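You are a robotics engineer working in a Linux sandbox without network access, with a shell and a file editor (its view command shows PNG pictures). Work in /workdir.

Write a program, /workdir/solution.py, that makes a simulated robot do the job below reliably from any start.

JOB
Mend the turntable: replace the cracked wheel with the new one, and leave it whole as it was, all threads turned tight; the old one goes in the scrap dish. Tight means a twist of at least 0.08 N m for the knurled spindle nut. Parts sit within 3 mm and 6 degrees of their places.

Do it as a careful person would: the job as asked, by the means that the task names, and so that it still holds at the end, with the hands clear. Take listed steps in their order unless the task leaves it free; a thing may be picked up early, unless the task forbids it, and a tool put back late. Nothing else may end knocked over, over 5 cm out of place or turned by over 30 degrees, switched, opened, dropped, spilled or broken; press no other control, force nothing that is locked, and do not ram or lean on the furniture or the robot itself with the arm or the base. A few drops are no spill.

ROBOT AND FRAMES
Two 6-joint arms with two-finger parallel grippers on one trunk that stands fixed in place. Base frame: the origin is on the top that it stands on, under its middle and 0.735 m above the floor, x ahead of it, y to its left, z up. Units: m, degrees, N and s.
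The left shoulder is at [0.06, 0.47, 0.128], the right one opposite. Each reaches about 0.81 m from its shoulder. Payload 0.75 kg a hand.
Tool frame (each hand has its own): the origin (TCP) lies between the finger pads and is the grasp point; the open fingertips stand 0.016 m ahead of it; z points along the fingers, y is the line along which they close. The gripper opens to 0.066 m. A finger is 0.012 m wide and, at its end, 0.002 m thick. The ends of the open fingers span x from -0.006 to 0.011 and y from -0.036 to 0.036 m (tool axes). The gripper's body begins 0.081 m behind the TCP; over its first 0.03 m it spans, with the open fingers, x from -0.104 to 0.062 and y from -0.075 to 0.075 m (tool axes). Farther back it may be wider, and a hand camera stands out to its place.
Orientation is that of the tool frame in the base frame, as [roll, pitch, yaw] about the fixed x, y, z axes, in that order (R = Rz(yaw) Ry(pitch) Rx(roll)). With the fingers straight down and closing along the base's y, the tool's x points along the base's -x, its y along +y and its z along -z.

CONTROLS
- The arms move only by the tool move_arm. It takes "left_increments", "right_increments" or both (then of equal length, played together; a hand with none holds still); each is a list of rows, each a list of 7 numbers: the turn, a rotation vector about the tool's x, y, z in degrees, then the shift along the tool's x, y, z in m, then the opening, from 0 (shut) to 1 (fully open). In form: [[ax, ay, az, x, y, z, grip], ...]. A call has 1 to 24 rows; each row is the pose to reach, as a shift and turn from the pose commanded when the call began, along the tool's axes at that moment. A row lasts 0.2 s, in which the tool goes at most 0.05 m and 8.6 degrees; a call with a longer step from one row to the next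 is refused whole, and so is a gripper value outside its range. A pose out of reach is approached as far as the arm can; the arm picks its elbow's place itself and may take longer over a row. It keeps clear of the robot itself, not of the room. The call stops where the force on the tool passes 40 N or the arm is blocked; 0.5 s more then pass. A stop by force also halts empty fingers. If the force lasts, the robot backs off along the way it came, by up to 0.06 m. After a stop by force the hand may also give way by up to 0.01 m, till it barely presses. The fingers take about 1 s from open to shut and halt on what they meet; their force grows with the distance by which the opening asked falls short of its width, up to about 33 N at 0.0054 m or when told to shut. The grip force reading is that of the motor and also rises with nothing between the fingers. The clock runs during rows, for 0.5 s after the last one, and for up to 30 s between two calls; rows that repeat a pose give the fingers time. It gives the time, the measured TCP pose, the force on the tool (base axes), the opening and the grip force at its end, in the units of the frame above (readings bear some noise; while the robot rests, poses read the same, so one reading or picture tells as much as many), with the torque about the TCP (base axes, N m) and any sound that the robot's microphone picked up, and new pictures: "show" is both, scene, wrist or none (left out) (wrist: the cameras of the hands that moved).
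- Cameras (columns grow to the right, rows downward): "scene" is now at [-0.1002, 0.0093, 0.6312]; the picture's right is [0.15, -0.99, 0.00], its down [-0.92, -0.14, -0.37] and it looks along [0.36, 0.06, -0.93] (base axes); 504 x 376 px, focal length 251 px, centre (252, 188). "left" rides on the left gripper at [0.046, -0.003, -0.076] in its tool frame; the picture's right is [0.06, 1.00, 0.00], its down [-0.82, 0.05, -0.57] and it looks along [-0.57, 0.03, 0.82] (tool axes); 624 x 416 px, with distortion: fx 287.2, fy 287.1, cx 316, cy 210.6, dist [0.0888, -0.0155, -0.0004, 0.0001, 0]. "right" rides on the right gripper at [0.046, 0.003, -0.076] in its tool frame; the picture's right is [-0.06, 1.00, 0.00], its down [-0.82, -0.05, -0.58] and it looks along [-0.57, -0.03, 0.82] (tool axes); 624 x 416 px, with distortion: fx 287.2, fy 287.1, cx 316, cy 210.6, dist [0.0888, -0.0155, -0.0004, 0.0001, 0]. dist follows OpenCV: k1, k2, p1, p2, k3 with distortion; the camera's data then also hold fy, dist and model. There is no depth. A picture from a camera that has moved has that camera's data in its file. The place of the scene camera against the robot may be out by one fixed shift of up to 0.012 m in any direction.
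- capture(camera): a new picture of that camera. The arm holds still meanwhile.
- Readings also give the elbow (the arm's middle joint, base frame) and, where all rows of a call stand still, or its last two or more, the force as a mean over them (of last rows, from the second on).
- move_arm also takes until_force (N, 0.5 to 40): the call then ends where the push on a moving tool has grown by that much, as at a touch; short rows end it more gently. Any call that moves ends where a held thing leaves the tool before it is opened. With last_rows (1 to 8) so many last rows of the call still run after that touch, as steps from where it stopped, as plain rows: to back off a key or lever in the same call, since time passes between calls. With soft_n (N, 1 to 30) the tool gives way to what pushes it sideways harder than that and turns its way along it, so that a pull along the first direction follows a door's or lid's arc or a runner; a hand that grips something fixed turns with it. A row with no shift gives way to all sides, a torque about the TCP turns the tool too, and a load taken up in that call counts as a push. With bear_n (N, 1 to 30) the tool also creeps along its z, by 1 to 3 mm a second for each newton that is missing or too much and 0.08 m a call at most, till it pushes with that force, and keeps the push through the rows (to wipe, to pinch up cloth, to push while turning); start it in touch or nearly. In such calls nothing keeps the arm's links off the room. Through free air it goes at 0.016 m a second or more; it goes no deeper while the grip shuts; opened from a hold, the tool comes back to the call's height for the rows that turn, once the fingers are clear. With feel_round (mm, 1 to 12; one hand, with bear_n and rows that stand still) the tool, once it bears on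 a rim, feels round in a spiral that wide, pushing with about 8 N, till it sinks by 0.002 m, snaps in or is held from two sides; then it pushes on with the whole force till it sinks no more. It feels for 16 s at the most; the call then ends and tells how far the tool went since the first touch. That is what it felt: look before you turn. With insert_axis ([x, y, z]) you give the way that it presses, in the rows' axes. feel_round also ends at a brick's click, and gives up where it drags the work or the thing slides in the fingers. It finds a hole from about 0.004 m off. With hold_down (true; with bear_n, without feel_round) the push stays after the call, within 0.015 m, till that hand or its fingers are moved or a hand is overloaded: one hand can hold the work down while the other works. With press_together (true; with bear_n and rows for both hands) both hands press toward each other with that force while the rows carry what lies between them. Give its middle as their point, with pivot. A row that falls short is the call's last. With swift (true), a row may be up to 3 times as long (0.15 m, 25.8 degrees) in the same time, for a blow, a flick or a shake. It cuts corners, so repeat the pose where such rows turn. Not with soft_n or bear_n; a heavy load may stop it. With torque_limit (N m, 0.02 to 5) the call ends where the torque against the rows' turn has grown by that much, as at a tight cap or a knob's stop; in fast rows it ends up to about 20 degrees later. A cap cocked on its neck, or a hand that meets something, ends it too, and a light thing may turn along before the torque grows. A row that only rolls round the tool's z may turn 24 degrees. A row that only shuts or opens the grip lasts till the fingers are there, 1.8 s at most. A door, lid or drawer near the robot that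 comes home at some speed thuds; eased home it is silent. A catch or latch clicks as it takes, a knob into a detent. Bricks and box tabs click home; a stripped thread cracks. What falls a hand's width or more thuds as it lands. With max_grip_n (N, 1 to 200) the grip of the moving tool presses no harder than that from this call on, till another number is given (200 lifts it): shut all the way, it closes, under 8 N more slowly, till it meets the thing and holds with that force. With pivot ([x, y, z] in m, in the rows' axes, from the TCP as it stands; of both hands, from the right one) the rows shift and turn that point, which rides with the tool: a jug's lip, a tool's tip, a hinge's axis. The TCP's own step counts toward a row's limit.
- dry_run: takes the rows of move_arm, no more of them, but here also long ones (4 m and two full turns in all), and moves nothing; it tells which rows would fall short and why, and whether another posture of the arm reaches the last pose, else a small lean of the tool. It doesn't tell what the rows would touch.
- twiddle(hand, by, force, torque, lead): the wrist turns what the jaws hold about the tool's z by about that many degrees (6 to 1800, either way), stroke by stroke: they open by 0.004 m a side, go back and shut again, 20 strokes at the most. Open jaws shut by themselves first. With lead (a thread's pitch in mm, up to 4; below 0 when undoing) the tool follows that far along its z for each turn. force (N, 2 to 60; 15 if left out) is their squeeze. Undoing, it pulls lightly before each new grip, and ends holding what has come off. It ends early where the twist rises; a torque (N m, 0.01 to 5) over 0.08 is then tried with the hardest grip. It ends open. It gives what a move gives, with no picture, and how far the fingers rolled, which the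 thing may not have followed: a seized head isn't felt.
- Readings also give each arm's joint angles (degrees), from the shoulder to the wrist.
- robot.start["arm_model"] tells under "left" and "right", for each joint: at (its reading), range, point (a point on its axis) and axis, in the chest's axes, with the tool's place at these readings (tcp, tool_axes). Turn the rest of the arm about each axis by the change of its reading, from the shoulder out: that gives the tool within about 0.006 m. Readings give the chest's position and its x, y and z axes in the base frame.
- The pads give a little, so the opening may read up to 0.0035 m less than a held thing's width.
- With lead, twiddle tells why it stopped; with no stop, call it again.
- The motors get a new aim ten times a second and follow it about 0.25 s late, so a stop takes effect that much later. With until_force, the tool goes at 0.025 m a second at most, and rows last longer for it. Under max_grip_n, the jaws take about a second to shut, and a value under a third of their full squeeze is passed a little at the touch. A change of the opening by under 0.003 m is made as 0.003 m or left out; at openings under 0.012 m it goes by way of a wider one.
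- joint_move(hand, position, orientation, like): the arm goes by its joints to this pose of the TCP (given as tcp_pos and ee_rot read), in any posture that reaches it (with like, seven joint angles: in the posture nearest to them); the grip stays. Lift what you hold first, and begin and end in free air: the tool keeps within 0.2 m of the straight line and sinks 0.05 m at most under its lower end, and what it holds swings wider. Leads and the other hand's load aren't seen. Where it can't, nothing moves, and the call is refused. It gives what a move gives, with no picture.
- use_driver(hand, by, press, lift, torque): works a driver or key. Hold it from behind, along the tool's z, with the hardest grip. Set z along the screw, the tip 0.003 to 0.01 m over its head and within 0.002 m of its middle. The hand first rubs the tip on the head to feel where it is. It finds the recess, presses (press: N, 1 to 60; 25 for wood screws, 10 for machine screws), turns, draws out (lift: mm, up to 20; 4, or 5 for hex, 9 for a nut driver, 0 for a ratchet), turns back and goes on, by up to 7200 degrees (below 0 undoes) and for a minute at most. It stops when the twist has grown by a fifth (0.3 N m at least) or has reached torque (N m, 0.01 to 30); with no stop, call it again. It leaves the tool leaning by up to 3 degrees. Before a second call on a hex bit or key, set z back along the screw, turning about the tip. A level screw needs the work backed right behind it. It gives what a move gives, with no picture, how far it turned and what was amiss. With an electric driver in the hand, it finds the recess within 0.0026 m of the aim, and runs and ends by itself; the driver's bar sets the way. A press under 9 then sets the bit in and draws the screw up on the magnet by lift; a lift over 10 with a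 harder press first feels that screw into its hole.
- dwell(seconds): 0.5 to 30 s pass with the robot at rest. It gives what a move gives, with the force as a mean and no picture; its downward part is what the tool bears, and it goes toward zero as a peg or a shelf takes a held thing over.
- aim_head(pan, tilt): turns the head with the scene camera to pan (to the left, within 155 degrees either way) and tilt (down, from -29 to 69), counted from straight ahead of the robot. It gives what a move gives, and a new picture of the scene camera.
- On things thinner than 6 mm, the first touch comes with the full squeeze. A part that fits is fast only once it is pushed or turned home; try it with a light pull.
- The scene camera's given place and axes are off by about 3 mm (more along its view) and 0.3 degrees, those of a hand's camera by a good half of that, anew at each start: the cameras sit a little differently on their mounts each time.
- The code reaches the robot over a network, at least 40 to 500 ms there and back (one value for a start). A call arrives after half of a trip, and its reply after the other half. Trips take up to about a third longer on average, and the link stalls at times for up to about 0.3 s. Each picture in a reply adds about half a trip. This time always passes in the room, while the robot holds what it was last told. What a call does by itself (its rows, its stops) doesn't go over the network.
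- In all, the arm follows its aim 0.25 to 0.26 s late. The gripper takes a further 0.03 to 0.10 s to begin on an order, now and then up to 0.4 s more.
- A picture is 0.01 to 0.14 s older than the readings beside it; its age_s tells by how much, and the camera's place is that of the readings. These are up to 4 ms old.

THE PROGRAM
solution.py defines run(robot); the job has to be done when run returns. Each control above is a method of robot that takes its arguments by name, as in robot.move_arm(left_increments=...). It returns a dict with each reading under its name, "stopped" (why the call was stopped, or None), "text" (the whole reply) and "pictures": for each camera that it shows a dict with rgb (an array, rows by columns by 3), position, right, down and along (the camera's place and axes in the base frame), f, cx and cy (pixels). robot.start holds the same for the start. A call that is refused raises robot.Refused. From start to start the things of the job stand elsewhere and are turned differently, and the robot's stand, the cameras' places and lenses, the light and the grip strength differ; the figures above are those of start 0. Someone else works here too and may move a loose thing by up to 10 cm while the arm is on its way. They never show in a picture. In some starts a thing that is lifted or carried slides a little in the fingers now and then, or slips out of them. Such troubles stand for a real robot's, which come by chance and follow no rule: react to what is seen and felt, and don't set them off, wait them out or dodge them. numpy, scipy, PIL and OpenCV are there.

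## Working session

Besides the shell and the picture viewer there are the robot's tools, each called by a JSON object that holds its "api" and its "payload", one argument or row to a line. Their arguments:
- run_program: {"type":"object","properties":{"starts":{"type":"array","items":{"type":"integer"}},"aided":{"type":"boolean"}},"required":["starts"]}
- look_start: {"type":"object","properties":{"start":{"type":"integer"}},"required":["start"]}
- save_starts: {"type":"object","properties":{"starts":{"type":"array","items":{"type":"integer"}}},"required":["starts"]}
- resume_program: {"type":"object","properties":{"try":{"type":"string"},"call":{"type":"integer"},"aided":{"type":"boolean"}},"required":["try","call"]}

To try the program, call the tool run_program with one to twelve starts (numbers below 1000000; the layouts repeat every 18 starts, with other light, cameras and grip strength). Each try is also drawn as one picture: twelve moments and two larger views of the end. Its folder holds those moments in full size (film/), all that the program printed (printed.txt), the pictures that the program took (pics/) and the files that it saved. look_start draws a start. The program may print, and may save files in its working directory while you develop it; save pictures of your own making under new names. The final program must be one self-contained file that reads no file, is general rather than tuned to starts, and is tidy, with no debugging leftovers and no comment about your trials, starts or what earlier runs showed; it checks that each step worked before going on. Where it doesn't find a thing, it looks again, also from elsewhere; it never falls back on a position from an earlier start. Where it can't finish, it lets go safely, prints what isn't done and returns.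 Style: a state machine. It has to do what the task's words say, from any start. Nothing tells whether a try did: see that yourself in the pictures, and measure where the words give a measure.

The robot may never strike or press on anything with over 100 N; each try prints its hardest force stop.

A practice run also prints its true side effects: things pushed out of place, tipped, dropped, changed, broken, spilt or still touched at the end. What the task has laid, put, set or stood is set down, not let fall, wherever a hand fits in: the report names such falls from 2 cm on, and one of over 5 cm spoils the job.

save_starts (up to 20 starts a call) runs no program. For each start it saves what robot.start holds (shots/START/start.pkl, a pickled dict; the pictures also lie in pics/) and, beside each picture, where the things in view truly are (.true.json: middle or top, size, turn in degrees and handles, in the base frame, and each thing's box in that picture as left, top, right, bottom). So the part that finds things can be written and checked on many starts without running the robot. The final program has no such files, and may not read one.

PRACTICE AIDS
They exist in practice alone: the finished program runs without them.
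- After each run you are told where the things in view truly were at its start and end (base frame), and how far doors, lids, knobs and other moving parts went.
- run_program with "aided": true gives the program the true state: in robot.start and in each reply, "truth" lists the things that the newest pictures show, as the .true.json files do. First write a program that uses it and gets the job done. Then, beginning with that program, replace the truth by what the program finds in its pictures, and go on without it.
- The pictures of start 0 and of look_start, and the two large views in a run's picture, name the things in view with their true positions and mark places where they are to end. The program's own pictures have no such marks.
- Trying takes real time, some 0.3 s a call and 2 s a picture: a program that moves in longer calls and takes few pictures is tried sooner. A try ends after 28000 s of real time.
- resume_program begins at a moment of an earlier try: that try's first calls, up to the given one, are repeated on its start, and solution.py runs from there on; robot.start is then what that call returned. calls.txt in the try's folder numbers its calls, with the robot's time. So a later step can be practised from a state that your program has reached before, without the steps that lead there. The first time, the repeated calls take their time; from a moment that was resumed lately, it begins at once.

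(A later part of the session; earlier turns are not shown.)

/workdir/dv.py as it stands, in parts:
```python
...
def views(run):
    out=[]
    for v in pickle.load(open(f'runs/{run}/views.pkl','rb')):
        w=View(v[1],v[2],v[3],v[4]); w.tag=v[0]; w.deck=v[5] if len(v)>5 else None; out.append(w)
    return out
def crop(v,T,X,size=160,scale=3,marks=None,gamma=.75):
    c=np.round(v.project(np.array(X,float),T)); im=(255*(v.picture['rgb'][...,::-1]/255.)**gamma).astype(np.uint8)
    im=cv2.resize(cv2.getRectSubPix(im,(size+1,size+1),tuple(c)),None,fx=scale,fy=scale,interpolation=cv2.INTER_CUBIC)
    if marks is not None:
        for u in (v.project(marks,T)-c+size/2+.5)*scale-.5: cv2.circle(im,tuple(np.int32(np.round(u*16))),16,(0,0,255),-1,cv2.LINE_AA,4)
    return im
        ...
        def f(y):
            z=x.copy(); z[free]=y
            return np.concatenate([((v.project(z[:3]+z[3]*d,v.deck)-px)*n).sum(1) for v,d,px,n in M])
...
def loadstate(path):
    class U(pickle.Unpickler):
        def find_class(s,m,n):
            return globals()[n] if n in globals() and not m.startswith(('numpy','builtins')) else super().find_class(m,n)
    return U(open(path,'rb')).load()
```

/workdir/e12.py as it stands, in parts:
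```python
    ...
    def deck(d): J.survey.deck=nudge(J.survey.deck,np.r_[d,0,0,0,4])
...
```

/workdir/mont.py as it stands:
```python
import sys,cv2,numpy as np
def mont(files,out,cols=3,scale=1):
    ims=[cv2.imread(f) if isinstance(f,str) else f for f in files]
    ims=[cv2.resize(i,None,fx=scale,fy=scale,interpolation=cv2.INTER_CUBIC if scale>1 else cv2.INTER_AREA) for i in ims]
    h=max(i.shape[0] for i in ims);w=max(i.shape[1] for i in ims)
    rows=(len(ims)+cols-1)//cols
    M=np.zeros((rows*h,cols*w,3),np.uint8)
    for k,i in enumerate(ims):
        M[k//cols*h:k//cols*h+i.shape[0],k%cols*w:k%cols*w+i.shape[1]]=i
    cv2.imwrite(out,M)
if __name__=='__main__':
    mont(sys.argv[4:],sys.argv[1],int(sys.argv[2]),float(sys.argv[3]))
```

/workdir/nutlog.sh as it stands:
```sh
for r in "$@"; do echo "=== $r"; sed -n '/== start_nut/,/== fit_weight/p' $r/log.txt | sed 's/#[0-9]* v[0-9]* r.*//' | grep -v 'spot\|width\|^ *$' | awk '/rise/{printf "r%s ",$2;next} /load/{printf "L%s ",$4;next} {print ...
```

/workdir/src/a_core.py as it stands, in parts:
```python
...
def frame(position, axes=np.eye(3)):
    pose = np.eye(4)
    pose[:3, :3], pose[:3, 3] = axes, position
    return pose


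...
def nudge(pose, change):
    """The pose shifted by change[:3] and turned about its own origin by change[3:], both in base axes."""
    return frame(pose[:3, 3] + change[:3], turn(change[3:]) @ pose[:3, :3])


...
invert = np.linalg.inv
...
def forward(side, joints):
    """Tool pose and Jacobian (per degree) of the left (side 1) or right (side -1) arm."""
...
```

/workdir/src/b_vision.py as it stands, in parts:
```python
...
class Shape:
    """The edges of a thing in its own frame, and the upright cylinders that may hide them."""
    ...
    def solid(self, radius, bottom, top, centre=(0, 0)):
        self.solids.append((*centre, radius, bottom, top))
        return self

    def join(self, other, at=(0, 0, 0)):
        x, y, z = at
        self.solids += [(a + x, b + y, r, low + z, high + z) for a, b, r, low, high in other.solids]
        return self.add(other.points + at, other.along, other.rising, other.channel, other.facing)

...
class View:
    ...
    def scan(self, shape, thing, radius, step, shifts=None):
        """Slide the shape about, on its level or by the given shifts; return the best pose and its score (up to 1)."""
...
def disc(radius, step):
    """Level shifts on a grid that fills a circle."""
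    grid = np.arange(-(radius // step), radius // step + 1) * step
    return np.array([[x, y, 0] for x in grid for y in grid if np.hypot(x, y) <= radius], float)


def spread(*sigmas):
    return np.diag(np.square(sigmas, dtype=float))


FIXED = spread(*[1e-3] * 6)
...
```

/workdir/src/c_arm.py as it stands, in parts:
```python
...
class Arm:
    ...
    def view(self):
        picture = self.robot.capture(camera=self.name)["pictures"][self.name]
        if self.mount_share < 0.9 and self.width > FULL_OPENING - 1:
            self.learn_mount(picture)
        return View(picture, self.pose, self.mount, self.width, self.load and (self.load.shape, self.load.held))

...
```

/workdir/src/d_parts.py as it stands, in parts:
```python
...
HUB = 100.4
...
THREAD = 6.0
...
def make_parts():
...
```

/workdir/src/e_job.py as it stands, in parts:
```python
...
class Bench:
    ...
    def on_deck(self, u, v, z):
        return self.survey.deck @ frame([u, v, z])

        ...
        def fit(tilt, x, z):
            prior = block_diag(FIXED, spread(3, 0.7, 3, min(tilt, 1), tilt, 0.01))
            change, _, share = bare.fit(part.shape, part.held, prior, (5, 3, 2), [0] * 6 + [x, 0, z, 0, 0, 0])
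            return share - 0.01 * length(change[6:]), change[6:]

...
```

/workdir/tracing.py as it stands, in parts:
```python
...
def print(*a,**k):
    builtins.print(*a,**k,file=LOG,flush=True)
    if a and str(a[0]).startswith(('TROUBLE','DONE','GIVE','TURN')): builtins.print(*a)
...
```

{"api": "run_program", "payload": {
  "starts": [540,541,542,543,544,545,546,547,548,549,550,551]
}}

```text
start 540: the program ran to its end; ended at 609 s after 414 calls; force stops 0; side effects: none; picture: runs/048_start540/film.png
truly, at the start (base frame, m): turntable middle [0.194, -0.124, 0.054], turned 102.0 degrees; new wheel middle [0.25, 0.163, 0.017], turned 80.0 degrees; platter middle [0.201, -0.158, 0.08], turned 102.0 degrees; record weight middle [0.201, -0.158, 0.117], turned 102.0 degrees; turntable scrap top [0.0, 0.194, 0.004], turned 73.0 degrees; spares tray middle [0.222, 0.203, 0.006], turned 80.0 degrees; scrap dish middle [0.0, 0.194, 0.011], turned 73.0 degrees
truly, at the end (base frame, m): turntable middle [0.193, -0.125, 0.054], turned 101.0 degrees; new wheel middle [0.239, -0.114, 0.064], turned 80.0 degrees; platter middle [0.2, -0.16, 0.08], turned 100.0 degrees; record weight middle [0.201, -0.158, 0.117], turned 101.0 degrees; axle clip middle [0.238, -0.114, 0.074], turned 25.0 degrees; knurled spindle nut middle [0.2, -0.159, 0.106], turned -13.0 degrees; cracked wheel middle [0.001, 0.193, 0.009], turned 101.0 degrees; turntable scrap top [0.0, 0.194, 0.004], turned 73.0 degrees; spares tray middle [0.222, 0.203, 0.006], turned 80.0 degrees; scrap dish middle [0.0, 0.194, 0.011], turned 73.0 degrees
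DONE

start 541: the program ran to its end; ended at 763 s after 409 calls; force stops 0; side effects: none; picture: runs/048_start541/film.png
truly, at the start (base frame, m): turntable middle [0.2, -0.124, 0.054], turned 83.0 degrees; new wheel middle [0.242, 0.125, 0.017], turned 73.0 degrees; platter middle [0.196, -0.159, 0.08], turned 83.0 degrees; record weight middle [0.196, -0.159, 0.117], turned 83.0 degrees; turntable scrap top [0.03, 0.214, 0.004], turned 72.0 degrees
truly, at the end (base frame, m): turntable middle [0.2, -0.126, 0.054], turned 83.0 degrees; new wheel middle [0.246, -0.13, 0.064], turned 72.0 degrees; platter middle [0.195, -0.161, 0.08], turned 83.0 degrees; record weight middle [0.194, -0.161, 0.117], turned 76.0 degrees; axle clip middle [0.246, -0.13, 0.074], turned 7.0 degrees; cracked wheel middle [0.037, 0.215, 0.009], turned 83.0 degrees; turntable scrap top [0.034, 0.213, 0.004], turned 72.0 degrees; spares tray middle [0.219, 0.169, 0.006], turned 73.0 degrees; scrap dish middle [0.034, 0.213, 0.011], turned 72.0 degrees
DONE

start 542: the program ran to its end; ended at 807 s after 427 calls; force stops 0; side effects: none; picture: runs/048_start542/film.png
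truly, at the start (base frame, m): turntable middle [0.192, -0.041, 0.054], turned 83.0 degrees; new wheel middle [0.248, 0.254, 0.017], turned 93.0 degrees; platter middle [0.188, -0.076, 0.08], turned 83.0 degrees; record weight middle [0.188, -0.076, 0.117], turned 83.0 degrees; turntable scrap top [0.031, 0.213, 0.004], turned 87.0 degrees; spares tray middle [0.211, 0.287, 0.006], turned 93.0 degrees; scrap dish middle [0.031, 0.213, 0.011], turned 87.0 degrees
truly, at the end (base frame, m): turntable middle [0.19, -0.048, 0.054], turned 82.0 degrees; new wheel middle [0.236, -0.053, 0.064], turned 96.0 degrees; platter middle [0.185, -0.083, 0.08], turned 82.0 degrees; record weight middle [0.185, -0.082, 0.117], turned 83.0 degrees; axle clip middle [0.236, -0.053, 0.074], turned 6.0 degrees; cracked wheel middle [0.031, 0.21, 0.009], turned 83.0 degrees; turntable scrap top [0.031, 0.212, 0.004], turned 87.0 degrees; spares tray middle [0.212, 0.286, 0.006], turned 93.0 degrees; scrap dish middle [0.031, 0.212, 0.011], turned 87.0 degrees
TROUBLE #206 fetch_new_wheel the left arm was stopped in row 16 (left hand): the held thing left the tool; the commanded pose is now the measured one
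DONE

start 543: the program ran to its end; ended at 634 s after 410 calls; force stops 0; side effects: none; picture: runs/048_start543/film.png
truly, at the start (base frame, m): turntable middle [0.213, -0.07, 0.054], turned 81.0 degrees; new wheel middle [0.264, 0.187, 0.017], turned 88.0 degrees; platter middle [0.208, -0.104, 0.08], turned 81.0 degrees; record weight middle [0.208, -0.104, 0.117], turned 81.0 degrees; turntable scrap top [0.069, 0.175, 0.004], turned 96.0 degrees; spares tray middle [0.23, 0.223, 0.006], turned 88.0 degrees; scrap dish middle [0.069, 0.175, 0.011], turned 96.0 degrees
truly, at the end (base frame, m): turntable middle [0.212, -0.074, 0.054], turned 80.0 degrees; new wheel middle [0.258, -0.08, 0.064], turned 89.0 degrees; platter middle [0.206, -0.108, 0.08], turned 80.0 degrees; record weight middle [0.207, -0.109, 0.117], turned 82.0 degrees; axle clip middle [0.258, -0.079, 0.074], turned 3.0 degrees; cracked wheel middle [0.066, 0.173, 0.009], turned 81.0 degrees; turntable scrap top [0.069, 0.175, 0.004], turned 96.0 degrees; spares tray middle [0.23, 0.223, 0.006], turned 88.0 degrees; scrap dish middle [0.069, 0.175, 0.011], turned 96.0 degrees
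DONE

start 544: the program ran to its end; ended at 625 s after 409 calls; force stops 0; side effects: none; picture: runs/048_start544/film.png
truly, at the start (base frame, m): turntable middle [0.189, -0.1, 0.054], turned 89.0 degrees; new wheel middle [0.257, 0.21, 0.017], turned 94.0 degrees; platter middle [0.188, -0.135, 0.08], turned 89.0 degrees; record weight middle [0.188, -0.135, 0.117], turned 89.0 degrees; turntable scrap top [0.016, 0.174, 0.004], turned 121.0 degrees; spares tray middle [0.22, 0.243, 0.006], turned 94.0 degrees; scrap dish middle [0.016, 0.174, 0.011], turned 121.0 degrees
truly, at the end (base frame, m): turntable middle [0.188, -0.101, 0.054], turned 89.0 degrees; new wheel middle [0.235, -0.1, 0.064], turned 99.0 degrees; platter middle [0.188, -0.136, 0.08], turned 88.0 degrees; record weight middle [0.188, -0.135, 0.117], turned 89.0 degrees; axle clip middle [0.235, -0.1, 0.074], turned 13.0 degrees; knurled spindle nut middle [0.188, -0.136, 0.106], turned 21.0 degrees; cracked wheel middle [0.012, 0.173, 0.009], turned 89.0 degrees; turntable scrap top [0.016, 0.174, 0.004], turned 121.0 degrees; spares tray middle [0.22, 0.243, 0.006], turned 94.0 degrees; scrap dish middle [0.016, 0.174, 0.011], turned 121.0 degrees
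DONE

start 545: the program ran to its end; ended at 586 s after 390 calls; force stops 0; side effects: none; picture: runs/048_start545/film.png
truly, at the start (base frame, m): turntable middle [0.186, -0.088, 0.054], turned 85.0 degrees; new wheel middle [0.247, 0.17, 0.017], turned 84.0 degrees; platter middle [0.183, -0.123, 0.08], turned 85.0 degrees; record weight middle [0.183, -0.123, 0.117], turned 85.0 degrees; turntable scrap top [0.042, 0.209, 0.004], turned 77.0 degrees; spares tray middle [0.216, 0.208, 0.006], turned 84.0 degrees; scrap dish middle [0.042, 0.209, 0.011], turned 77.0 degrees
truly, at the end (base frame, m): turntable middle [0.186, -0.09, 0.054], turned 85.0 degrees; new wheel middle [0.232, -0.092, 0.064], turned 85.0 degrees; platter middle [0.182, -0.125, 0.08], turned 85.0 degrees; record weight middle [0.182, -0.124, 0.117], turned 85.0 degrees; axle clip middle [0.232, -0.092, 0.074], turned 9.0 degrees; cracked wheel middle [0.04, 0.207, 0.009], turned 85.0 degrees; turntable scrap top [0.039, 0.209, 0.004], turned 77.0 degrees; spares tray middle [0.216, 0.208, 0.006], turned 84.0 degrees; scrap dish middle [0.039, 0.209, 0.011], turned 77.0 degrees
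DONE

start 546: the program ran to its end; ended at 454 s after 218 calls; force stops 0; side effects: none; picture: runs/048_start546/film.png
truly, at the start (base frame, m): turntable middle [0.175, -0.192, 0.054], turned 91.0 degrees; new wheel middle [0.251, 0.159, 0.017], turned 103.0 degrees; platter middle [0.176, -0.227, 0.08], turned 91.0 degrees; record weight middle [0.176, -0.227, 0.117], turned 91.0 degrees; turntable scrap top [0.002, 0.167, 0.004], turned 104.0 degrees; spares tray middle [0.209, 0.185, 0.006], turned 103.0 degrees
truly, at the end (base frame, m): turntable middle [0.174, -0.195, 0.054], turned 90.0 degrees; new wheel middle [0.251, 0.159, 0.017], turned 103.0 degrees; platter middle [0.174, -0.229, 0.08], turned 90.0 degrees; record weight middle [0.009, -0.285, 0.017], turned 91.0 degrees; turntable scrap top [0.002, 0.167, 0.004], turned 104.0 degrees; spares tray middle [0.209, 0.185, 0.006], turned 103.0 degrees; scrap dish middle [0.002, 0.167, 0.011], turned 104.0 degrees; turntable leaflet middle [-0.196, -0.086, 0.133], turned 94.0 degrees
TROUBLE #101 remove_nut the right arm was stopped in row 1 (right hand): the held thing left the tool; the commanded pose is now the measured one
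TROUBLE #130 remove_nut the spindle nut is not to be found
TROUBLE #158 remove_nut the spindle nut is not to be found
TROUBLE #188 remove_nut the spindle nut is not to be found
TROUBLE #218 remove_nut the spindle nut is not to be found
GIVE UP

start 547: the program ran to its end; ended at 634 s after 432 calls; force stops 0; side effects: none; picture: runs/048_start547/film.png
truly, at the start (base frame, m): turntable middle [0.197, -0.076, 0.054], turned 90.0 degrees; new wheel middle [0.236, 0.196, 0.017], turned 80.0 degrees; platter middle [0.197, -0.111, 0.08], turned 90.0 degrees; record weight middle [0.197, -0.111, 0.117], turned 90.0 degrees; turntable scrap top [0.038, 0.183, 0.004], turned 86.0 degrees; spares tray middle [0.207, 0.237, 0.006], turned 80.0 degrees; scrap dish middle [0.038, 0.183, 0.011], turned 86.0 degrees
truly, at the end (base frame, m): turntable middle [0.197, -0.078, 0.054], turned 90.0 degrees; new wheel middle [0.243, -0.076, 0.064], turned 80.0 degrees; platter middle [0.196, -0.113, 0.08], turned 89.0 degrees; record weight middle [0.196, -0.111, 0.117], turned 89.0 degrees; axle clip middle [0.243, -0.076, 0.074], turned 14.0 degrees; knurled spindle nut middle [0.196, -0.113, 0.106], turned -33.0 degrees; cracked wheel middle [0.037, 0.184, 0.009], turned 90.0 degrees; turntable scrap top [0.038, 0.183, 0.004], turned 86.0 degrees; spares tray middle [0.207, 0.237, 0.006], turned 80.0 degrees; scrap dish middle [0.038, 0.183, 0.011], turned 86.0 degrees
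DONE

start 548: the program ran to its end; ended at 610 s after 392 calls; force stops 0; side effects: none; picture: runs/048_start548/film.png
truly, at the start (base frame, m): turntable middle [0.197, -0.088, 0.054], turned 93.0 degrees; new wheel middle [0.227, 0.156, 0.017], turned 90.0 degrees; platter middle [0.198, -0.123, 0.08], turned 93.0 degrees; record weight middle [0.198, -0.123, 0.117], turned 93.0 degrees; turntable scrap top [0.034, 0.197, 0.004], turned 93.0 degrees; spares tray middle [0.192, 0.191, 0.006], turned 90.0 degrees; scrap dish middle [0.034, 0.197, 0.011], turned 93.0 degrees
truly, at the end (base frame, m): turntable middle [0.196, -0.091, 0.054], turned 93.0 degrees; new wheel middle [0.242, -0.086, 0.064], turned 90.0 degrees; platter middle [0.197, -0.126, 0.08], turned 93.0 degrees; record weight middle [0.196, -0.125, 0.117], turned 92.0 degrees; axle clip middle [0.242, -0.087, 0.074], turned 17.0 degrees; knurled spindle nut middle [0.197, -0.126, 0.106], turned -42.0 degrees; cracked wheel middle [0.035, 0.194, 0.009], turned 93.0 degrees; turntable scrap top [0.034, 0.196, 0.004], turned 93.0 degrees; spares tray middle [0.192, 0.191, 0.006], turned 90.0 degrees; scrap dish middle [0.034, 0.196, 0.011], turned 93.0 degrees
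DONE

start 549: the program ran to its end; ended at 682 s after 424 calls; force stops 0; side effects: none; picture: runs/048_start549/film.png
truly, at the start (base frame, m): turntable middle [0.18, -0.11, 0.054], turned 88.0 degrees; new wheel middle [0.238, 0.19, 0.017], turned 86.0 degrees; platter middle [0.179, -0.145, 0.08], turned 88.0 degrees; record weight middle [0.179, -0.145, 0.117], turned 88.0 degrees; turntable scrap top [0.036, 0.183, 0.004], turned 102.0 degrees; spares tray middle [0.205, 0.228, 0.006], turned 86.0 degrees
truly, at the end (base frame, m): turntable middle [0.177, -0.116, 0.054], turned 87.0 degrees; new wheel middle [0.224, -0.117, 0.064], turned 85.0 degrees; platter middle [0.175, -0.151, 0.08], turned 87.0 degrees; record weight middle [0.174, -0.151, 0.117], turned 87.0 degrees; axle clip middle [0.224, -0.117, 0.074], turned 9.0 degrees; cracked wheel middle [0.034, 0.183, 0.009], turned 87.0 degrees; turntable scrap top [0.034, 0.182, 0.004], turned 102.0 degrees; spares tray middle [0.205, 0.228, 0.006], turned 86.0 degrees; scrap dish middle [0.034, 0.182, 0.011], turned 102.0 degrees
DONE

start 550: the program ran to its end; ended at 685 s after 424 calls; force stops 0; side effects: none; picture: runs/048_start550/film.png
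truly, at the start (base frame, m): turntable middle [0.236, -0.084, 0.054], turned 84.0 degrees; new wheel middle [0.242, 0.166, 0.017], turned 84.0 degrees; platter middle [0.232, -0.119, 0.08], turned 84.0 degrees; record weight middle [0.232, -0.119, 0.117], turned 84.0 degrees; turntable scrap top [0.018, 0.18, 0.004], turned 105.0 degrees; spares tray middle [0.211, 0.205, 0.006], turned 84.0 degrees; scrap dish middle [0.018, 0.18, 0.011], turned 105.0 degrees
truly, at the end (base frame, m): turntable middle [0.234, -0.089, 0.054], turned 84.0 degrees; new wheel middle [0.28, -0.092, 0.064], turned 83.0 degrees; platter middle [0.23, -0.124, 0.08], turned 83.0 degrees; record weight middle [0.231, -0.124, 0.117], turned 87.0 degrees; axle clip middle [0.281, -0.092, 0.074], turned 6.0 degrees; knurled spindle nut middle [0.23, -0.124, 0.106], turned -43.0 degrees; cracked wheel middle [0.019, 0.18, 0.009], turned 88.0 degrees; turntable scrap top [0.018, 0.18, 0.004], turned 105.0 degrees; spares tray middle [0.211, 0.205, 0.006], turned 84.0 degrees; scrap dish middle [0.018, 0.18, 0.011], turned 105.0 degrees
DONE

start 551: the program ran to its end; ended at 604 s after 402 calls; force stops 0; side effects: none; picture: runs/048_start551/film.png
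truly, at the start (base frame, m): turntable middle [0.206, -0.117, 0.054], turned 102.0 degrees; new wheel middle [0.242, 0.143, 0.017], turned 94.0 degrees; platter middle [0.214, -0.152, 0.08], turned 102.0 degrees; record weight middle [0.214, -0.152, 0.117], turned 102.0 degrees; turntable scrap top [0.033, 0.161, 0.004], turned 87.0 degrees; spares tray middle [0.205, 0.176, 0.006], turned 94.0 degrees; scrap dish middle [0.033, 0.161, 0.011], turned 87.0 degrees
truly, at the end (base frame, m): turntable middle [0.204, -0.123, 0.054], turned 101.0 degrees; new wheel middle [0.249, -0.111, 0.064], turned 94.0 degrees; platter middle [0.21, -0.157, 0.08], turned 101.0 degrees; record weight middle [0.211, -0.156, 0.117], turned 103.0 degrees; axle clip middle [0.249, -0.112, 0.074], turned 25.0 degrees; cracked wheel middle [0.036, 0.166, 0.009], turned 142.0 degrees; turntable scrap top [0.036, 0.161, 0.004], turned 87.0 degrees; spares tray middle [0.205, 0.176, 0.006], turned 94.0 degrees; scrap dish middle [0.036, 0.161, 0.011], turned 87.0 degrees
TROUBLE #305 tighten_nut the nut is not seen on the spindle
DONE
```

```bash
cd /workdir && sed -n '/== remove_nut/,$p' runs/048_start546/log.txt | cut -c1-170 | head -62; bash nutlog.sh runs/048_start551 runs/048_start544; sed -n '/== fetch_new_wheel/,/== fit_new/p' runs/048_start542/log.txt | cut -c1-170
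```

```text
== remove_nut 62s stash 36
  #38 v9 r 0.85 [ 0.4 -0.  -0.2  0.  -0.   0. ] deck [ 171.  -225.2]
     spot spindle nut 0.93 0.93 ([171.0, -225.0, 100.4], [0.3, -0.1, 100.4])
  #44 v10 r 0.78 [ 0.2  0.3 -0.1  0.1 -0.2  0.1] deck [ 170.9 -225.5]
     rise 1.53 0.77 0.89
  #50 v11 r 0.82 [ 0.1  0.3  0.1  0.1 -0.1  0. ] deck [ 170.9 -226. ]
     rise 2.37 0.77 0.84
  #55 v12 r 0.80 [ 0.1 -0.  -0.   0.   0.   0. ] deck [ 170.7 -226. ]
     rise 3.20 0.78 0.84
  #60 v13 r 0.84 [-0.   0.  -0.1 -0.   0.   0. ] deck [ 170.8 -226.1]
     rise 3.97 0.78 0.89
  #69 v14 r 0.83 [ 0.   0.1  0.2  0.1 -0.   0. ] deck [ 170.7 -226.1]
     rise 4.72 0.76 0.93
  #79 v15 r 0.81 [-0.  -0.  -0.   0.  -0.1 -0. ] deck [ 170.8 -226. ]
     rise 5.86 0.79 0.84
  #87 v16 r 0.82 [ 0.4  0.5 -0.1  0.  -0.   0. ] deck [ 170.1 -227.1]
  #89 v17 r 0.82 [ 0.1  0.1 -0.1 -0.1  0.  -0.1] deck [ 169.9 -227.2]
  #91 v18 r 0.82 [ 0.1  0.   0.2 -0.  -0.  -0. ] deck [ 169.9 -227.2]
     rise 6.68 0.78 0.89
  #97 v19 r 0.84 [-0.1  0.  -0.3 -0.   0.   0.1] deck [ 169.9 -227.4]
  #99 v20 r 0.85 [ 0.4 -0.2  0.6 -0.1 -0.  -0.3] deck [ 169.7 -227.2]
#101 177s      TROUBLE r p [ 171.23 -226.63  142.75] yaw -147.3 z [0.33 0.6 ] w 0.0 F [ 0.4 -0.8 -1.4] Tz -0.03
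TROUBLE #101 remove_nut the right arm was stopped in row 1 (right hand): the held thing left the tool; the commanded pose is now the measured one
== remove_nut 185s stash 107
  #110 v21 r 0.72 [-0.3 -1.6  0.4  0.2  0.1  0.1] deck [ 169.8 -227. ]
     spot spindle nut 0.40 0.21 None
  #112 v22 r 0.80 [-0.7  0.6 -0.7 -0.3  0.1  0. ] deck [ 169.6 -227.2]
     spot spindle nut 0.57 0.16 None
  #114 v23 r 0.77 [-0.1 -1.2  0.6  0.2  0.  -0. ] deck [ 167.7 -228.2]
     spot spindle nut 0.41 0.26 None
  #116 v24 r 0.80 [-1.8 -0.  -1.  -0.3 -0.1 -0.1] deck [ 167.5 -228.4]
     spot spindle nut 0.55 0.16 None
  #118 v25 r 0.86 [-1.2 -0.6  1.2  0.1 -0.1 -0.2] deck [ 167.1 -229.3]
     spot spindle nut 0.41 0.20 None
  #120 v26 r 0.82 [ 0.7 -0.1 -1.  -0.1  0.   0.3] deck [ 167.1 -229.4]
     spot spindle nut 0.55 0.18 None
  #123 v27 r 0.88 [0.2 0.3 0.1 0.1 0.2 0. ] deck [ 166.3 -229.7]
     spot spindle nut 0.41 0.22 None
  #125 v28 r 0.80 [-0.5 -0.8  0.1 -0.1 -0.1 -0. ] deck [ 166.2 -229.6]
     spot spindle nut 0.54 0.15 None
  #128 v29 r 0.94 [-1.7 -0.   0.2  0.1 -0.1 -0.2] deck [ 165.8 -230.7]
     spot spindle nut 0.43 0.20 None
  #130 v30 r 0.86 [ 0.5 -0.5 -0.1  0.   0.1  0.5] deck [ 165.8 -230.6]
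     spot spindle nut 0.53 0.18 None
TROUBLE #130 remove_nut the spindle nut is not to be found
== remove_nut 256s stash 136
  #138 v31 r 0.75 [-0.2 -1.   0.4  0.1 -0.1 -0.2] deck [ 165.6 -230.7]
     spot spindle nut 0.40 0.13 None
  #140 v32 r 0.79 [ 0.5  0.2 -0.8 -0.3  0.1 -0. ] deck [ 165.7 -230.8]
     spot spindle nut 0.57 0.19 None
  #142 v33 r 0.77 [ 0.2 -0.2  0.5  0.2  0.2 -0. ] deck [ 165.4 -230.9]
     spot spindle nut 0.40 0.26 None
  #144 v34 r 0.80 [-0.8  0.3 -0.4 -0.1 -0.2  0. ] deck [ 165.5 -231. ]
     spot spindle nut 0.55 0.21 None
  #146 v35 r 0.87 [-0.7 -0.2  1.   0.1 -0.1 -0.1] deck [ 165.3 -231.3]
     spot spindle nut 0.42 0.20 None
  #148 v36 r 0.84 [ 0.3 -0.5 -0.9 -0.   0.1  0.1] deck [ 165.2 -231.3]
     spot spindle nut 0.55 0.19 None
  #151 v37 r 0.92 [0.6 0.8 0.6 0.1 0.1 0.1] deck [ 165.1 -231.3]
     spot spindle nut 0.44 0.29 None
  #153 v38 r 0.82 [-0.4 -0.7 -0.4 -0.1 -0.   0. ] deck [ 165.1 -231.3]
     spot spindle nut 0.53 0.15 None
=== runs/048_start551
== start_nut 421s stash 283
L0.85 L0.67      on #298 [0.   0.   7.66] [ -5.5 -11.7  -3.3]
     lowered 1.5 [ 5.   7.8 15.1]
== tighten_nut 450s stash 304
r5.00 TROUBLE #305 tighten_nut the nut is not seen on the spindle
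== tighten_nut 457s stash 311
r5.93  [-149 -0.02] [151 0.11]  
r4.46  [-150 0.01] [150 0.06]  
r3.52  [-150 0.01] [150 0.07]  
r2.88  [-149 -0.01] [150 0.05]  
r1.85  [-150 -0.01] [150 0.02]  
r1.00  [-150 -0.01] [151 0.05]  
r0.24  [-149 0.03] [-50 -0.08 STOP]  
r0.71  [-50 -0.04] [-1 0.05] [-2 -0.01] [5 0.17] [10 0.43]== fit_weight 568s stash 373
=== runs/048_start544
== start_nut 445s stash 297
L0.62 L0.71      on #318 [0.   0.   6.25] [ 1.3  5.8 11.1]
     lowered 1.2 [ 1.6  7.4 19.4]
== tighten_nut 485s stash 325
r5.97  [-150 0.00] [150 0.09]  
r4.45  [-150 0.02] [149 -0.03]  
r4.03  [-150 0.00] [150 0.04]  
r3.14  [-150 0.00] [150 -0.01]  
r2.23  [-150 -0.03] [150 0.09]  
r1.47  [-150 -0.01] [149 0.02]  
r0.57  [-150 -0.01] [-51 -0.14 STOP]  
r0.25  [-52 -0.03] [-1 -0.01] [-1 0.01] [5 0.18] [10 0.37]== fit_weight 592s stash 385
== fetch_new_wheel 371s stash 194
  #196 v43 l
     spot new wheel 0.92 0.98 ([246.1, 257.9, 12.9], [341.9, -15.7, 12.9])
     width 41.9 #201 yaw -97 lean 0 grip 33.4
  #204 v44 l
     load new wheel 0.95 [ 0.7  0.1  0.7 -0.1  0.1] at [ 2.7  0.1 18.9]
#206 398s      TROUBLE l p [189.67  -5.01  83.19] yaw -97.2 z [-0.01  0.25] w 0.0 F [ 0.4 -1.4  0.5] Tz 0.05
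TROUBLE #206 fetch_new_wheel the left arm was stopped in row 16 (left hand): the held thing left the tool; the commanded pose is now the measured one
== fetch_new_wheel 408s stash 212
  #214 v45 l 0.92 [-0.1 -0.5 -0.7  0.1  0.   0. ] deck [187.5 -79.1] TRIM [-0.07 -1.    0.09  0.04 -0.22 -0.02]
     spot new wheel 0.21 0.14 None
  #216 v46 l 0.90 [-0.2  0.6 -0.2 -0.1 -0.1  0.1] deck [187.6 -79.3] TRIM [ 0.01 -1.03  0.06  0.03 -0.23  0.1 ]
     spot new wheel 0.98 1.00 ([189.0, -2.2, 51.7], [76.7, 8.3, 51.7])
     width 41.4 #220 yaw -97 lean 0 grip 33.0
  #223 v47 l 0.89 [-0.   0.2  0.6  0.   0.1  0. ] deck [187.5 -79.2] TRIM [-0.01 -1.14  0.06  0.07 -0.27  0.06]
     load new wheel 0.97 [-0.4  0.  -0.5  0.  -0. ] at [ 1.1  0.  17.7]
  #225 v48 l 0.88 [ 0.3  0.1 -0.9  0.1  0.  -0. ] deck [187.6 -79.3] TRIM [-0.03 -1.12 -0.3   0.07 -0.03  0.01]
     load new wheel 0.99 [ 0.  0. -0. -0.  0.] at [ 1.1  0.  17.7]
     lowered -0.7 [-2.4 11.5  5.9]
  #233 v49 l 0.90 [-0.1 -0.4  0.6 -0.1 -0.1  0.1] deck [187.6 -79.3] TRIM [-0.03 -1.13 -0.3   0.07 -0.01 -0.05]
     spot new wheel 0.98 1.00 ([190.5, -3.4, 51.7], [75.6, 6.6, 51.7])
== fit_new_wheel 444s stash 234
```

View /workdir/runs/048_start546/film.png

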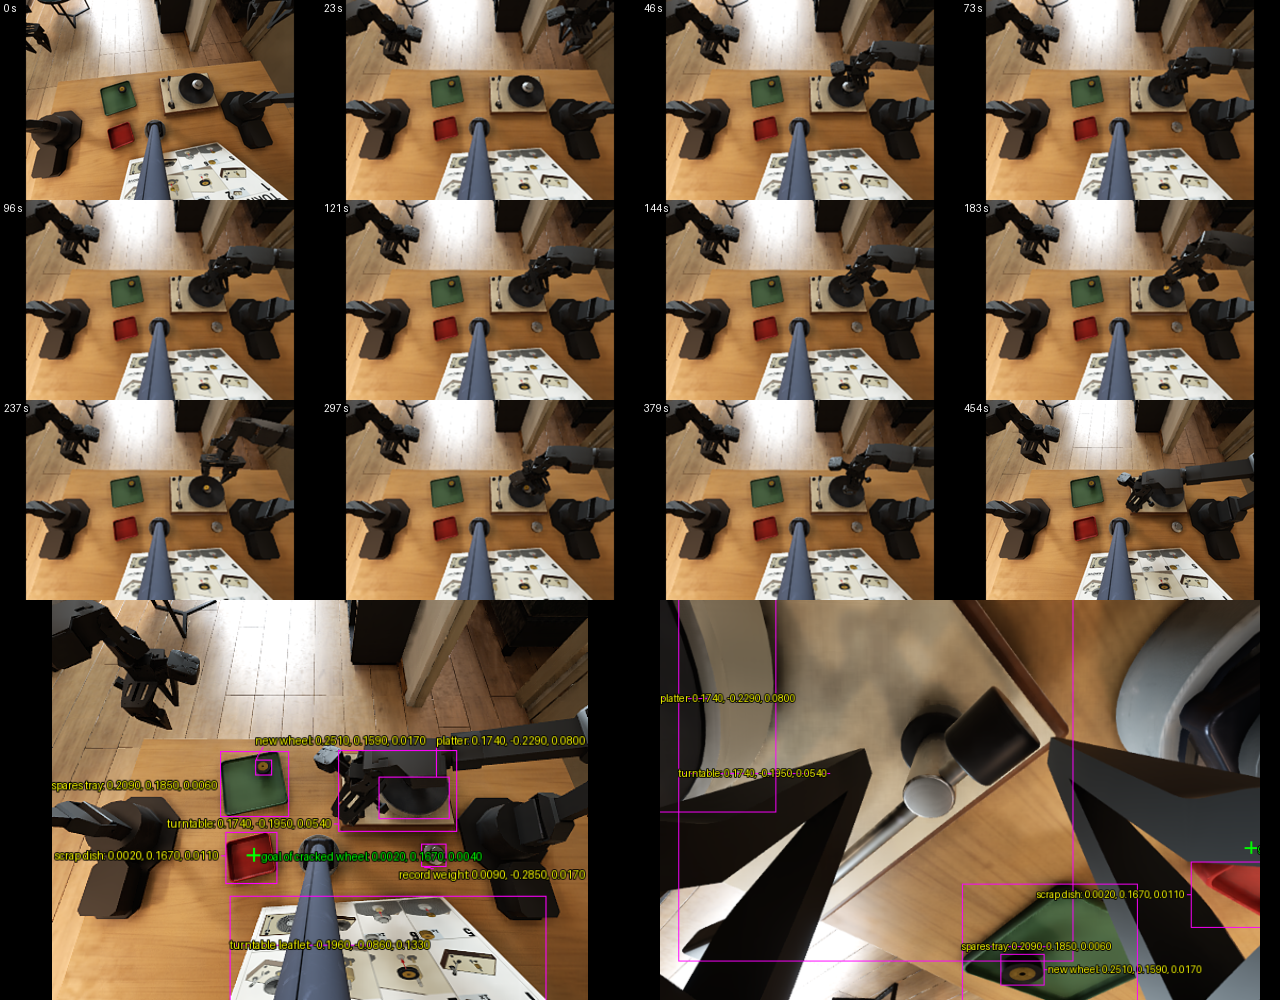

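```bash
cd /workdir && cat > t52.py <<'EOF'
from dv import *
V=views('048_start546')
ims=[crop(V[k],V[k].deck,[0,0,108],size=130,scale=2.4) for k in (19,20,21,22,24,26,28,30)]
W=views('048_start551')
ks=[k for k,v in enumerate(W) if v.tag in('start_nut','tighten_nut')]
print([(k,W[k].tag) for k in ks])
k0=[k for k in ks if W[k].tag=='tighten_nut'][0]
ims+=[crop(W[k],W[k].deck,[0,0,108],size=130,scale=2.4) for k in (k0-2,k0-1,k0,k0+1)]
mont(ims,'o.png',4)
EOF
python3 t52.py
```

```text
[(58, 'start_nut'), (59, 'start_nut'), (60, 'start_nut'), (61, 'start_nut'), (62, 'start_nut'), (63, 'tighten_nut'), (64, 'tighten_nut'), (65, 'tighten_nut'), (66, 'tighten_nut'), (67, 'tighten_nut'), (68, 'tighten_nut'), (69, 'tighten_nut'), (70, 'tighten_nut'), (71, 'tighten_nut'), (72, 'tighten_nut')]
```

View /workdir/o.png

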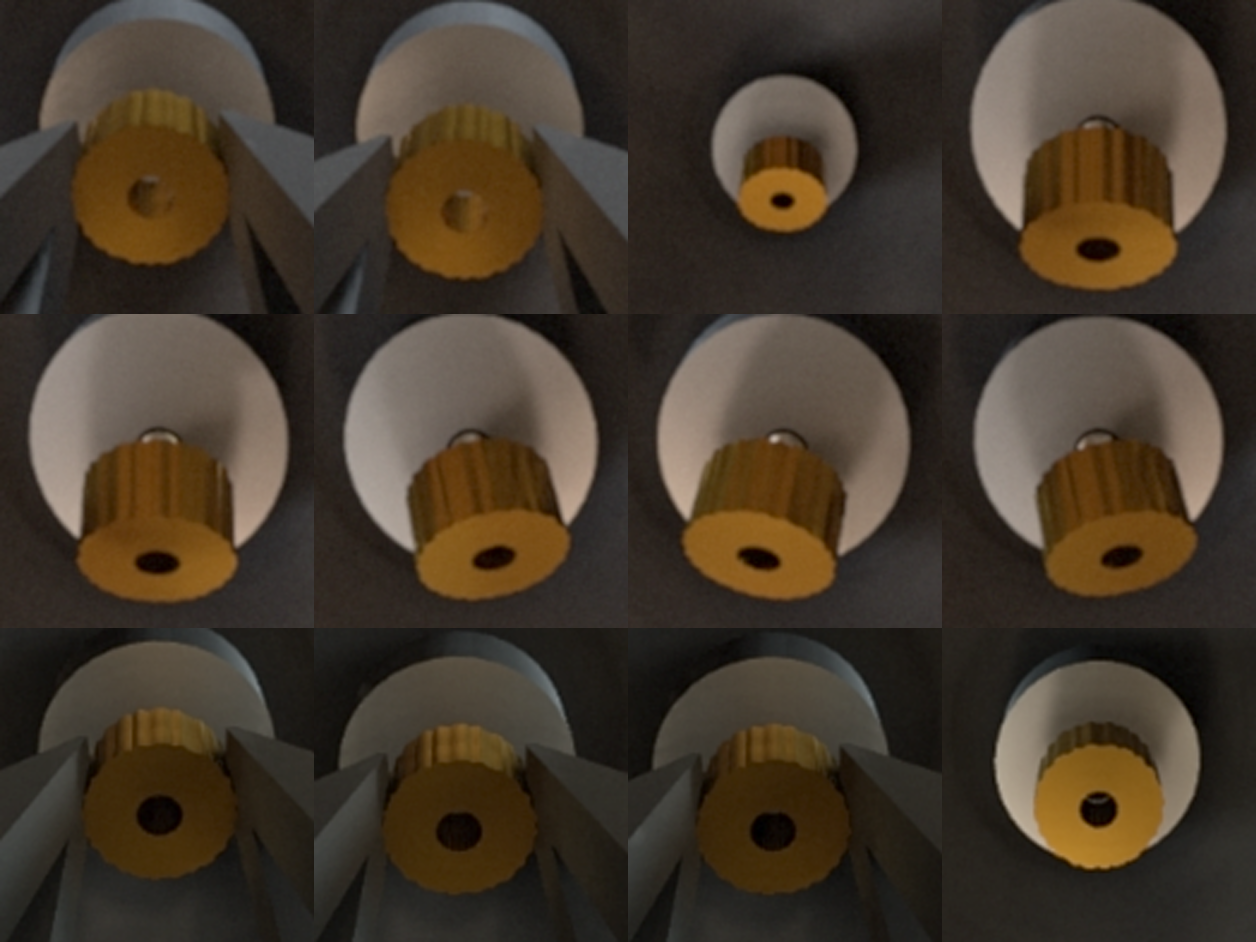

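```bash
cd /workdir && cat > t54.py <<'EOF'
from dv import *
J,n=loadstate('runs/048_start551/state304.pkl')
def rise(J,view):
    J.survey.deck=view.deck
    shifts = np.vstack([disc(max(rise - THREAD, 0) / 3, 1.0) + [0, 0, rise] for rise in range(-1, 20)])
    found, sc = view.scan(J.nut.shape, J.on_deck(0, 0, HUB), 0, 1.0, shifts)
    prior = block_diag(FIXED, spread(0.3, 0.3, 3, 0.2, 0.2, 0.01))
    change, _, share = view.fit(J.nut.shape, found, prior, (6, 3, 2))
    return '%.2f %.2f'%(sc,share),(invert(view.deck)@nudge(found,change[6:]))[:3,3]-[0,0,HUB],(invert(view.deck)@found)[:3,3]-[0,0,HUB]
W=views('048_start551')
for k in range(59,68): print(k,*rise(J,W[k]))
V=views('048_start546')
for k in range(16,31): print(k,*rise(J,V[k]))
print('no nut')
for k,v in enumerate(W):
    if v.tag in('remove_platter','fit_platter'): print(k,v.tag,*rise(J,v))
EOF
python3 t54.py; sed -n '/== start_nut/,/== tighten_nut 457/p' runs/048_start551/log.txt | cut -c1-150
```

```text
59 0.00 0.00 [ 0. -0. -1.] [ 0. -0. -1.]
60 0.57 0.64 [-0.57 -0.67 14.34] [-0.21 -0.98 15.  ]
61 0.77 0.86 [-0.   -0.12  5.3 ] [-0.  0.  5.]
62 0.69 0.29 [-0.23  1.86  8.29] [0.2  0.98 9.  ]
63 0.65 0.32 [0.05 1.83 8.86] [0.2  0.98 9.  ]
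64 0.92 0.95 [ 0.25 -0.18  5.91] [-0.  0.  7.]
65 0.94 0.95 [ 0.2  -0.19  5.93] [-0.  0.  7.]
66 0.76 0.81 [-0.01 -0.1   4.46] [-0.  0.  5.]
67 0.75 0.84 [-0.08 -0.07  3.52] [-0.  0.  4.]
16 0.77 0.82 [-0.14  0.18  6.61] [0. 0. 7.]
17 0.78 0.89 [-0.12  0.24  6.65] [0. 0. 7.]
18 0.78 0.89 [-0.09  0.12  6.68] [0. 0. 7.]
19 0.68 0.75 [ 0.89 -0.07  9.57] [ 1. -0. 10.]
20 0.64 0.73 [ 0.72 -0.18 14.45] [ 1.   -0.01 15.  ]
21 0.72 0.26 [ 3.96 -0.17 16.05] [ 4.   -0.03 18.  ]
22 0.53 0.17 [ 2.02  0.13 11.88] [ 2.   -0.01 12.  ]
23 0.50 0.24 [ 4.07 -1.19 15.59] [ 3.99 -1.03 19.  ]
24 0.55 0.17 [ 2.2   0.26 11.32] [ 2.   -0.01 12.  ]
25 0.47 0.27 [ 4.38  1.09 18.65] [ 4.01  0.97 19.  ]
26 0.51 0.18 [ 1.11  2.12 13.84] [ 1.01  1.99 14.  ]
27 0.52 0.28 [-1.07  0.9  12.78] [-0.99  1.01 16.  ]
28 0.52 0.15 [ 0.99 -1.08 12.67] [ 0.99 -1.01 13.  ]
29 0.44 0.18 [-1.23  0.92 19.35] [-0.99  1.01 18.  ]
30 0.51 0.18 [ 1.08  2.03 12.93] [ 1.02  1.99 14.  ]
no nut
21 remove_platter 0.25 0.10 [-0.04 -0.03  2.05] [-0.  0.  4.]
22 remove_platter 0.25 0.08 [-0.03  0.01 15.95] [-0.  0. 17.]
23 remove_platter 0.00 0.00 [ 0. -0. -1.] [ 0. -0. -1.]
24 remove_platter 0.00 0.00 [ 0. -0. -1.] [ 0. -0. -1.]
54 fit_platter 0.00 0.00 [ 0. -0. -1.] [ 0. -0. -1.]
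55 fit_platter 0.00 0.00 [ 0. -0. -1.] [ 0. -0. -1.]
56 fit_platter 0.23 0.10 [ 0.94 -0.57 19.22] [ 0.98 -0.21 19.  ]
57 fit_platter 0.24 0.10 [-0.04  0.04  2.05] [-0.  0.  4.]
== start_nut 421s stash 283
  #285 v58 r
     spot spindle nut 0.70 0.90 ([0.4, -193.2, 0.5], [4.1, 218.7, 0.5])
     width 20.5 #289 yaw 102 lean 0 grip 29.0
  #292 v59 r
     load spindle nut 0.85 [ 0.1 -0.1 -0.3  0.   0. ] at [-0.2 -0.1 17.6]
  #296 v60 r 0.80 [ 0.2  0.3 -0.1 -0.  -0.2 -0.2] deck [ 215.1 -152.4]
     load spindle nut 0.67 [ 0.2  0.  -0.3  0.  -0. ] at [-0.1 -0.1 17.3]
     on #298 [0.   0.   7.66] [ -5.5 -11.7  -3.3]
     lowered 1.5 [ 5.   7.8 15.1]
  #301 v61 r 0.95 [-0.1  0.2 -0.4  0.4 -0.   0. ] deck [ 215.2 -152.5]
  #303 v62 r 0.53 [ 0.5  0.8 -0.7  0.2 -0.1  0.2] deck [ 215.2 -152.5]
== tighten_nut 450s stash 304
  #305 v63 r 0.56 [ 0.6  0.9 -0.5  0.2 -0.   0.2] deck [ 215.2 -152.5]
     rise 5.00 0.65 0.32
TROUBLE #305 tighten_nut the nut is not seen on the spindle
== tighten_nut 457s stash 311
```

```bash
cd /workdir && cat > t55.py <<'EOF'
from dv import *
import re
platter=make_parts()[2]
def dist(v):
    shape=Shape().join(platter.shape).solid(11,40,60)
    place=v.deck@frame(platter.seat)
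    prior = block_diag(FIXED, spread(3, 3, 3, 1.5, 1.5, 0.01))
    ch,_,share=v.fit(shape,place,prior,(12,6,3,2))
    return (invert(v.tool)@nudge(place,ch[6:])@frame([0,0,40]))[2,3],share
for run in sorted(glob.glob('runs/04[568]_*')):
    raw=pickle.load(open(run+'/views.pkl','rb')); V=views(run[5:]); out=[]
    for k in range(len(V)-1):
        if raw[k][0] in('undo_nut','remove_nut','start_nut') and raw[k+1][7]-raw[k][7]==2 and raw[k][4]<24 and raw[k+1][4]<24 and raw[k][11] is None and raw[k+1][11] is None and abs(raw[k+1][8][5]-raw[k][8][5])<3 and raw[k+1][9][1]!=raw[k][9][1]:
            (a,s),(b,t)=dist(V[k]),dist(V[k+1])
            dz=forward(-1,raw[k+1][8])[0][2,3]-forward(-1,raw[k][8])[0][2,3]
            if dz>-0.1: out.append('%s%.1f>%+.1f(%.1f)%s'%('S' if raw[k][0]=='start_nut' else '',a,b-a,dz,'' if min(s,t)>.6 else '!%.2f'%min(s,t)))
    print(run[5:8],run[-3:],*out)
EOF
python3 t55.py
```

```text
045 411 22.9>+0.2(0.1) 22.1>+0.1(0.1) 24.2>+0.5(0.4) 24.4>+0.5(0.4) 29.8>+4.7(4.3) S24.1>+0.3(0.3) S24.4>-0.1(0.2)
045 413 23.0>+0.3(0.2) 23.9>+0.5(0.3) 24.3>+0.5(0.4) 27.7>+4.6(4.4) S22.4>+0.2(0.3) S22.6>+0.0(-0.1)
045 416 23.6>+0.1(0.1) 25.0>+0.3(0.3)!0.60 23.4>+0.1(0.1)!0.59 24.9>+0.0(-0.0)!0.56 29.8>+5.3(4.9) S22.7>+0.4(-0.0) S23.1>-0.2(-0.1)
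045 503 23.0>+0.1(0.2) 25.2>+0.3(0.5) 24.5>+0.3(0.1) 27.1>+2.8(2.8) S23.1>+0.5(0.5) S23.5>+0.4(0.4)
045 505 22.3>-0.0(0.0) 23.8>+0.0(0.0) 24.2>-0.0(0.1)!0.60 25.4>+0.0(-0.0) 29.0>+5.0(4.3)
045 508 22.4>+0.0(0.0) 23.4>+0.1(0.1) 24.3>+0.0(0.1) 25.5>+0.1(0.1) 28.0>+3.6(3.5)
045 510 22.7>+1.3(1.6) 22.7>+0.4(0.2) 25.4>-0.0(0.0)!0.57 25.8>-0.0(0.1) 29.5>+4.2(4.2) S23.5>+0.0(0.3)
045 515 23.3>-0.0(0.2) 24.1>+0.9(1.0) 24.8>+0.3(0.3) 27.8>+3.4(3.0) S23.2>+0.2(0.2) S23.4>+0.0(0.0)
046 520 24.0>-0.0(0.2) 24.0>+0.2(0.2) 24.8>+0.0(0.0) 27.2>+3.5(3.6) S23.6>+0.2(0.3)
046 521 21.5>+1.9(1.6)
046 522 23.4>+0.9(1.2)!0.58 25.0>+0.4(0.6)!0.58 24.4>+0.0(0.1)!0.58 30.1>+5.0(4.7) S23.1>+0.1(0.1) S23.3>-0.0(-0.0)
046 523
046 524 22.1>+0.0(-0.0) 24.2>-0.2(0.1) 26.1>+0.3(0.1) 27.1>+2.8(2.9)
046 525 21.9>+0.2(0.3) 24.3>+0.1(0.1) 22.7>+0.3(0.1) 22.8>+0.2(0.3) 27.9>+3.9(4.0) S22.4>+0.0(0.4)
046 526 22.6>-0.0(0.0) 23.2>+0.2(0.1) 24.5>+0.1(0.1) 25.2>+0.0(0.0) 27.9>+3.4(2.9) S22.0>+0.1(0.2) S22.1>+0.0(0.0)
046 527 22.2>-0.3(-0.0) 24.7>+0.0(0.1) 23.6>+0.1(0.0) 24.7>-0.1(0.2) 28.7>+5.4(4.6) S23.9>+0.1(0.7) S24.0>-0.1(0.0)
048 540 25.4>-0.2(0.1) 25.2>+0.2(0.1) 27.4>+3.2(3.3)!0.60 S22.7>+0.2(0.3) S22.8>-0.0(-0.1)
048 541 24.3>+0.0(-0.0) 24.3>+0.0(-0.0) 27.9>+4.4(4.3) S23.6>+0.1(0.3) S23.7>+0.0(0.0)
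048 542 26.6>+0.3(0.5) 26.9>+0.1(-0.1) 28.6>+4.2(4.3) S21.3>-0.0(0.1) S21.3>+0.0(0.1)
048 543 28.8>+4.6(4.9) S24.1>+0.9(1.0) S25.0>+0.3(0.4)
048 544 27.1>+3.1(2.8)!0.55 S22.5>+0.1(0.1) S22.6>+0.1(0.1)
048 545 28.8>+3.2(3.6) S23.3>+0.1(0.5)
048 546 25.1>+0.2(0.2) 28.5>+4.7(4.2)
048 547 27.0>+2.6(3.0) S21.8>+0.1(0.1) S22.0>+0.0(-0.0)
048 548 26.8>+3.3(3.1) S23.9>+0.1(0.1) S23.9>-0.0(-0.0)
048 549 27.3>+4.5(3.7) S23.3>+0.2(0.5)
048 550 24.3>+0.2(0.3) 24.5>+0.0(0.0) 27.9>+4.0(3.7) S23.6>-0.0(0.2)
048 551 28.8>+3.4(3.3) S22.6>+0.3(0.1)
```

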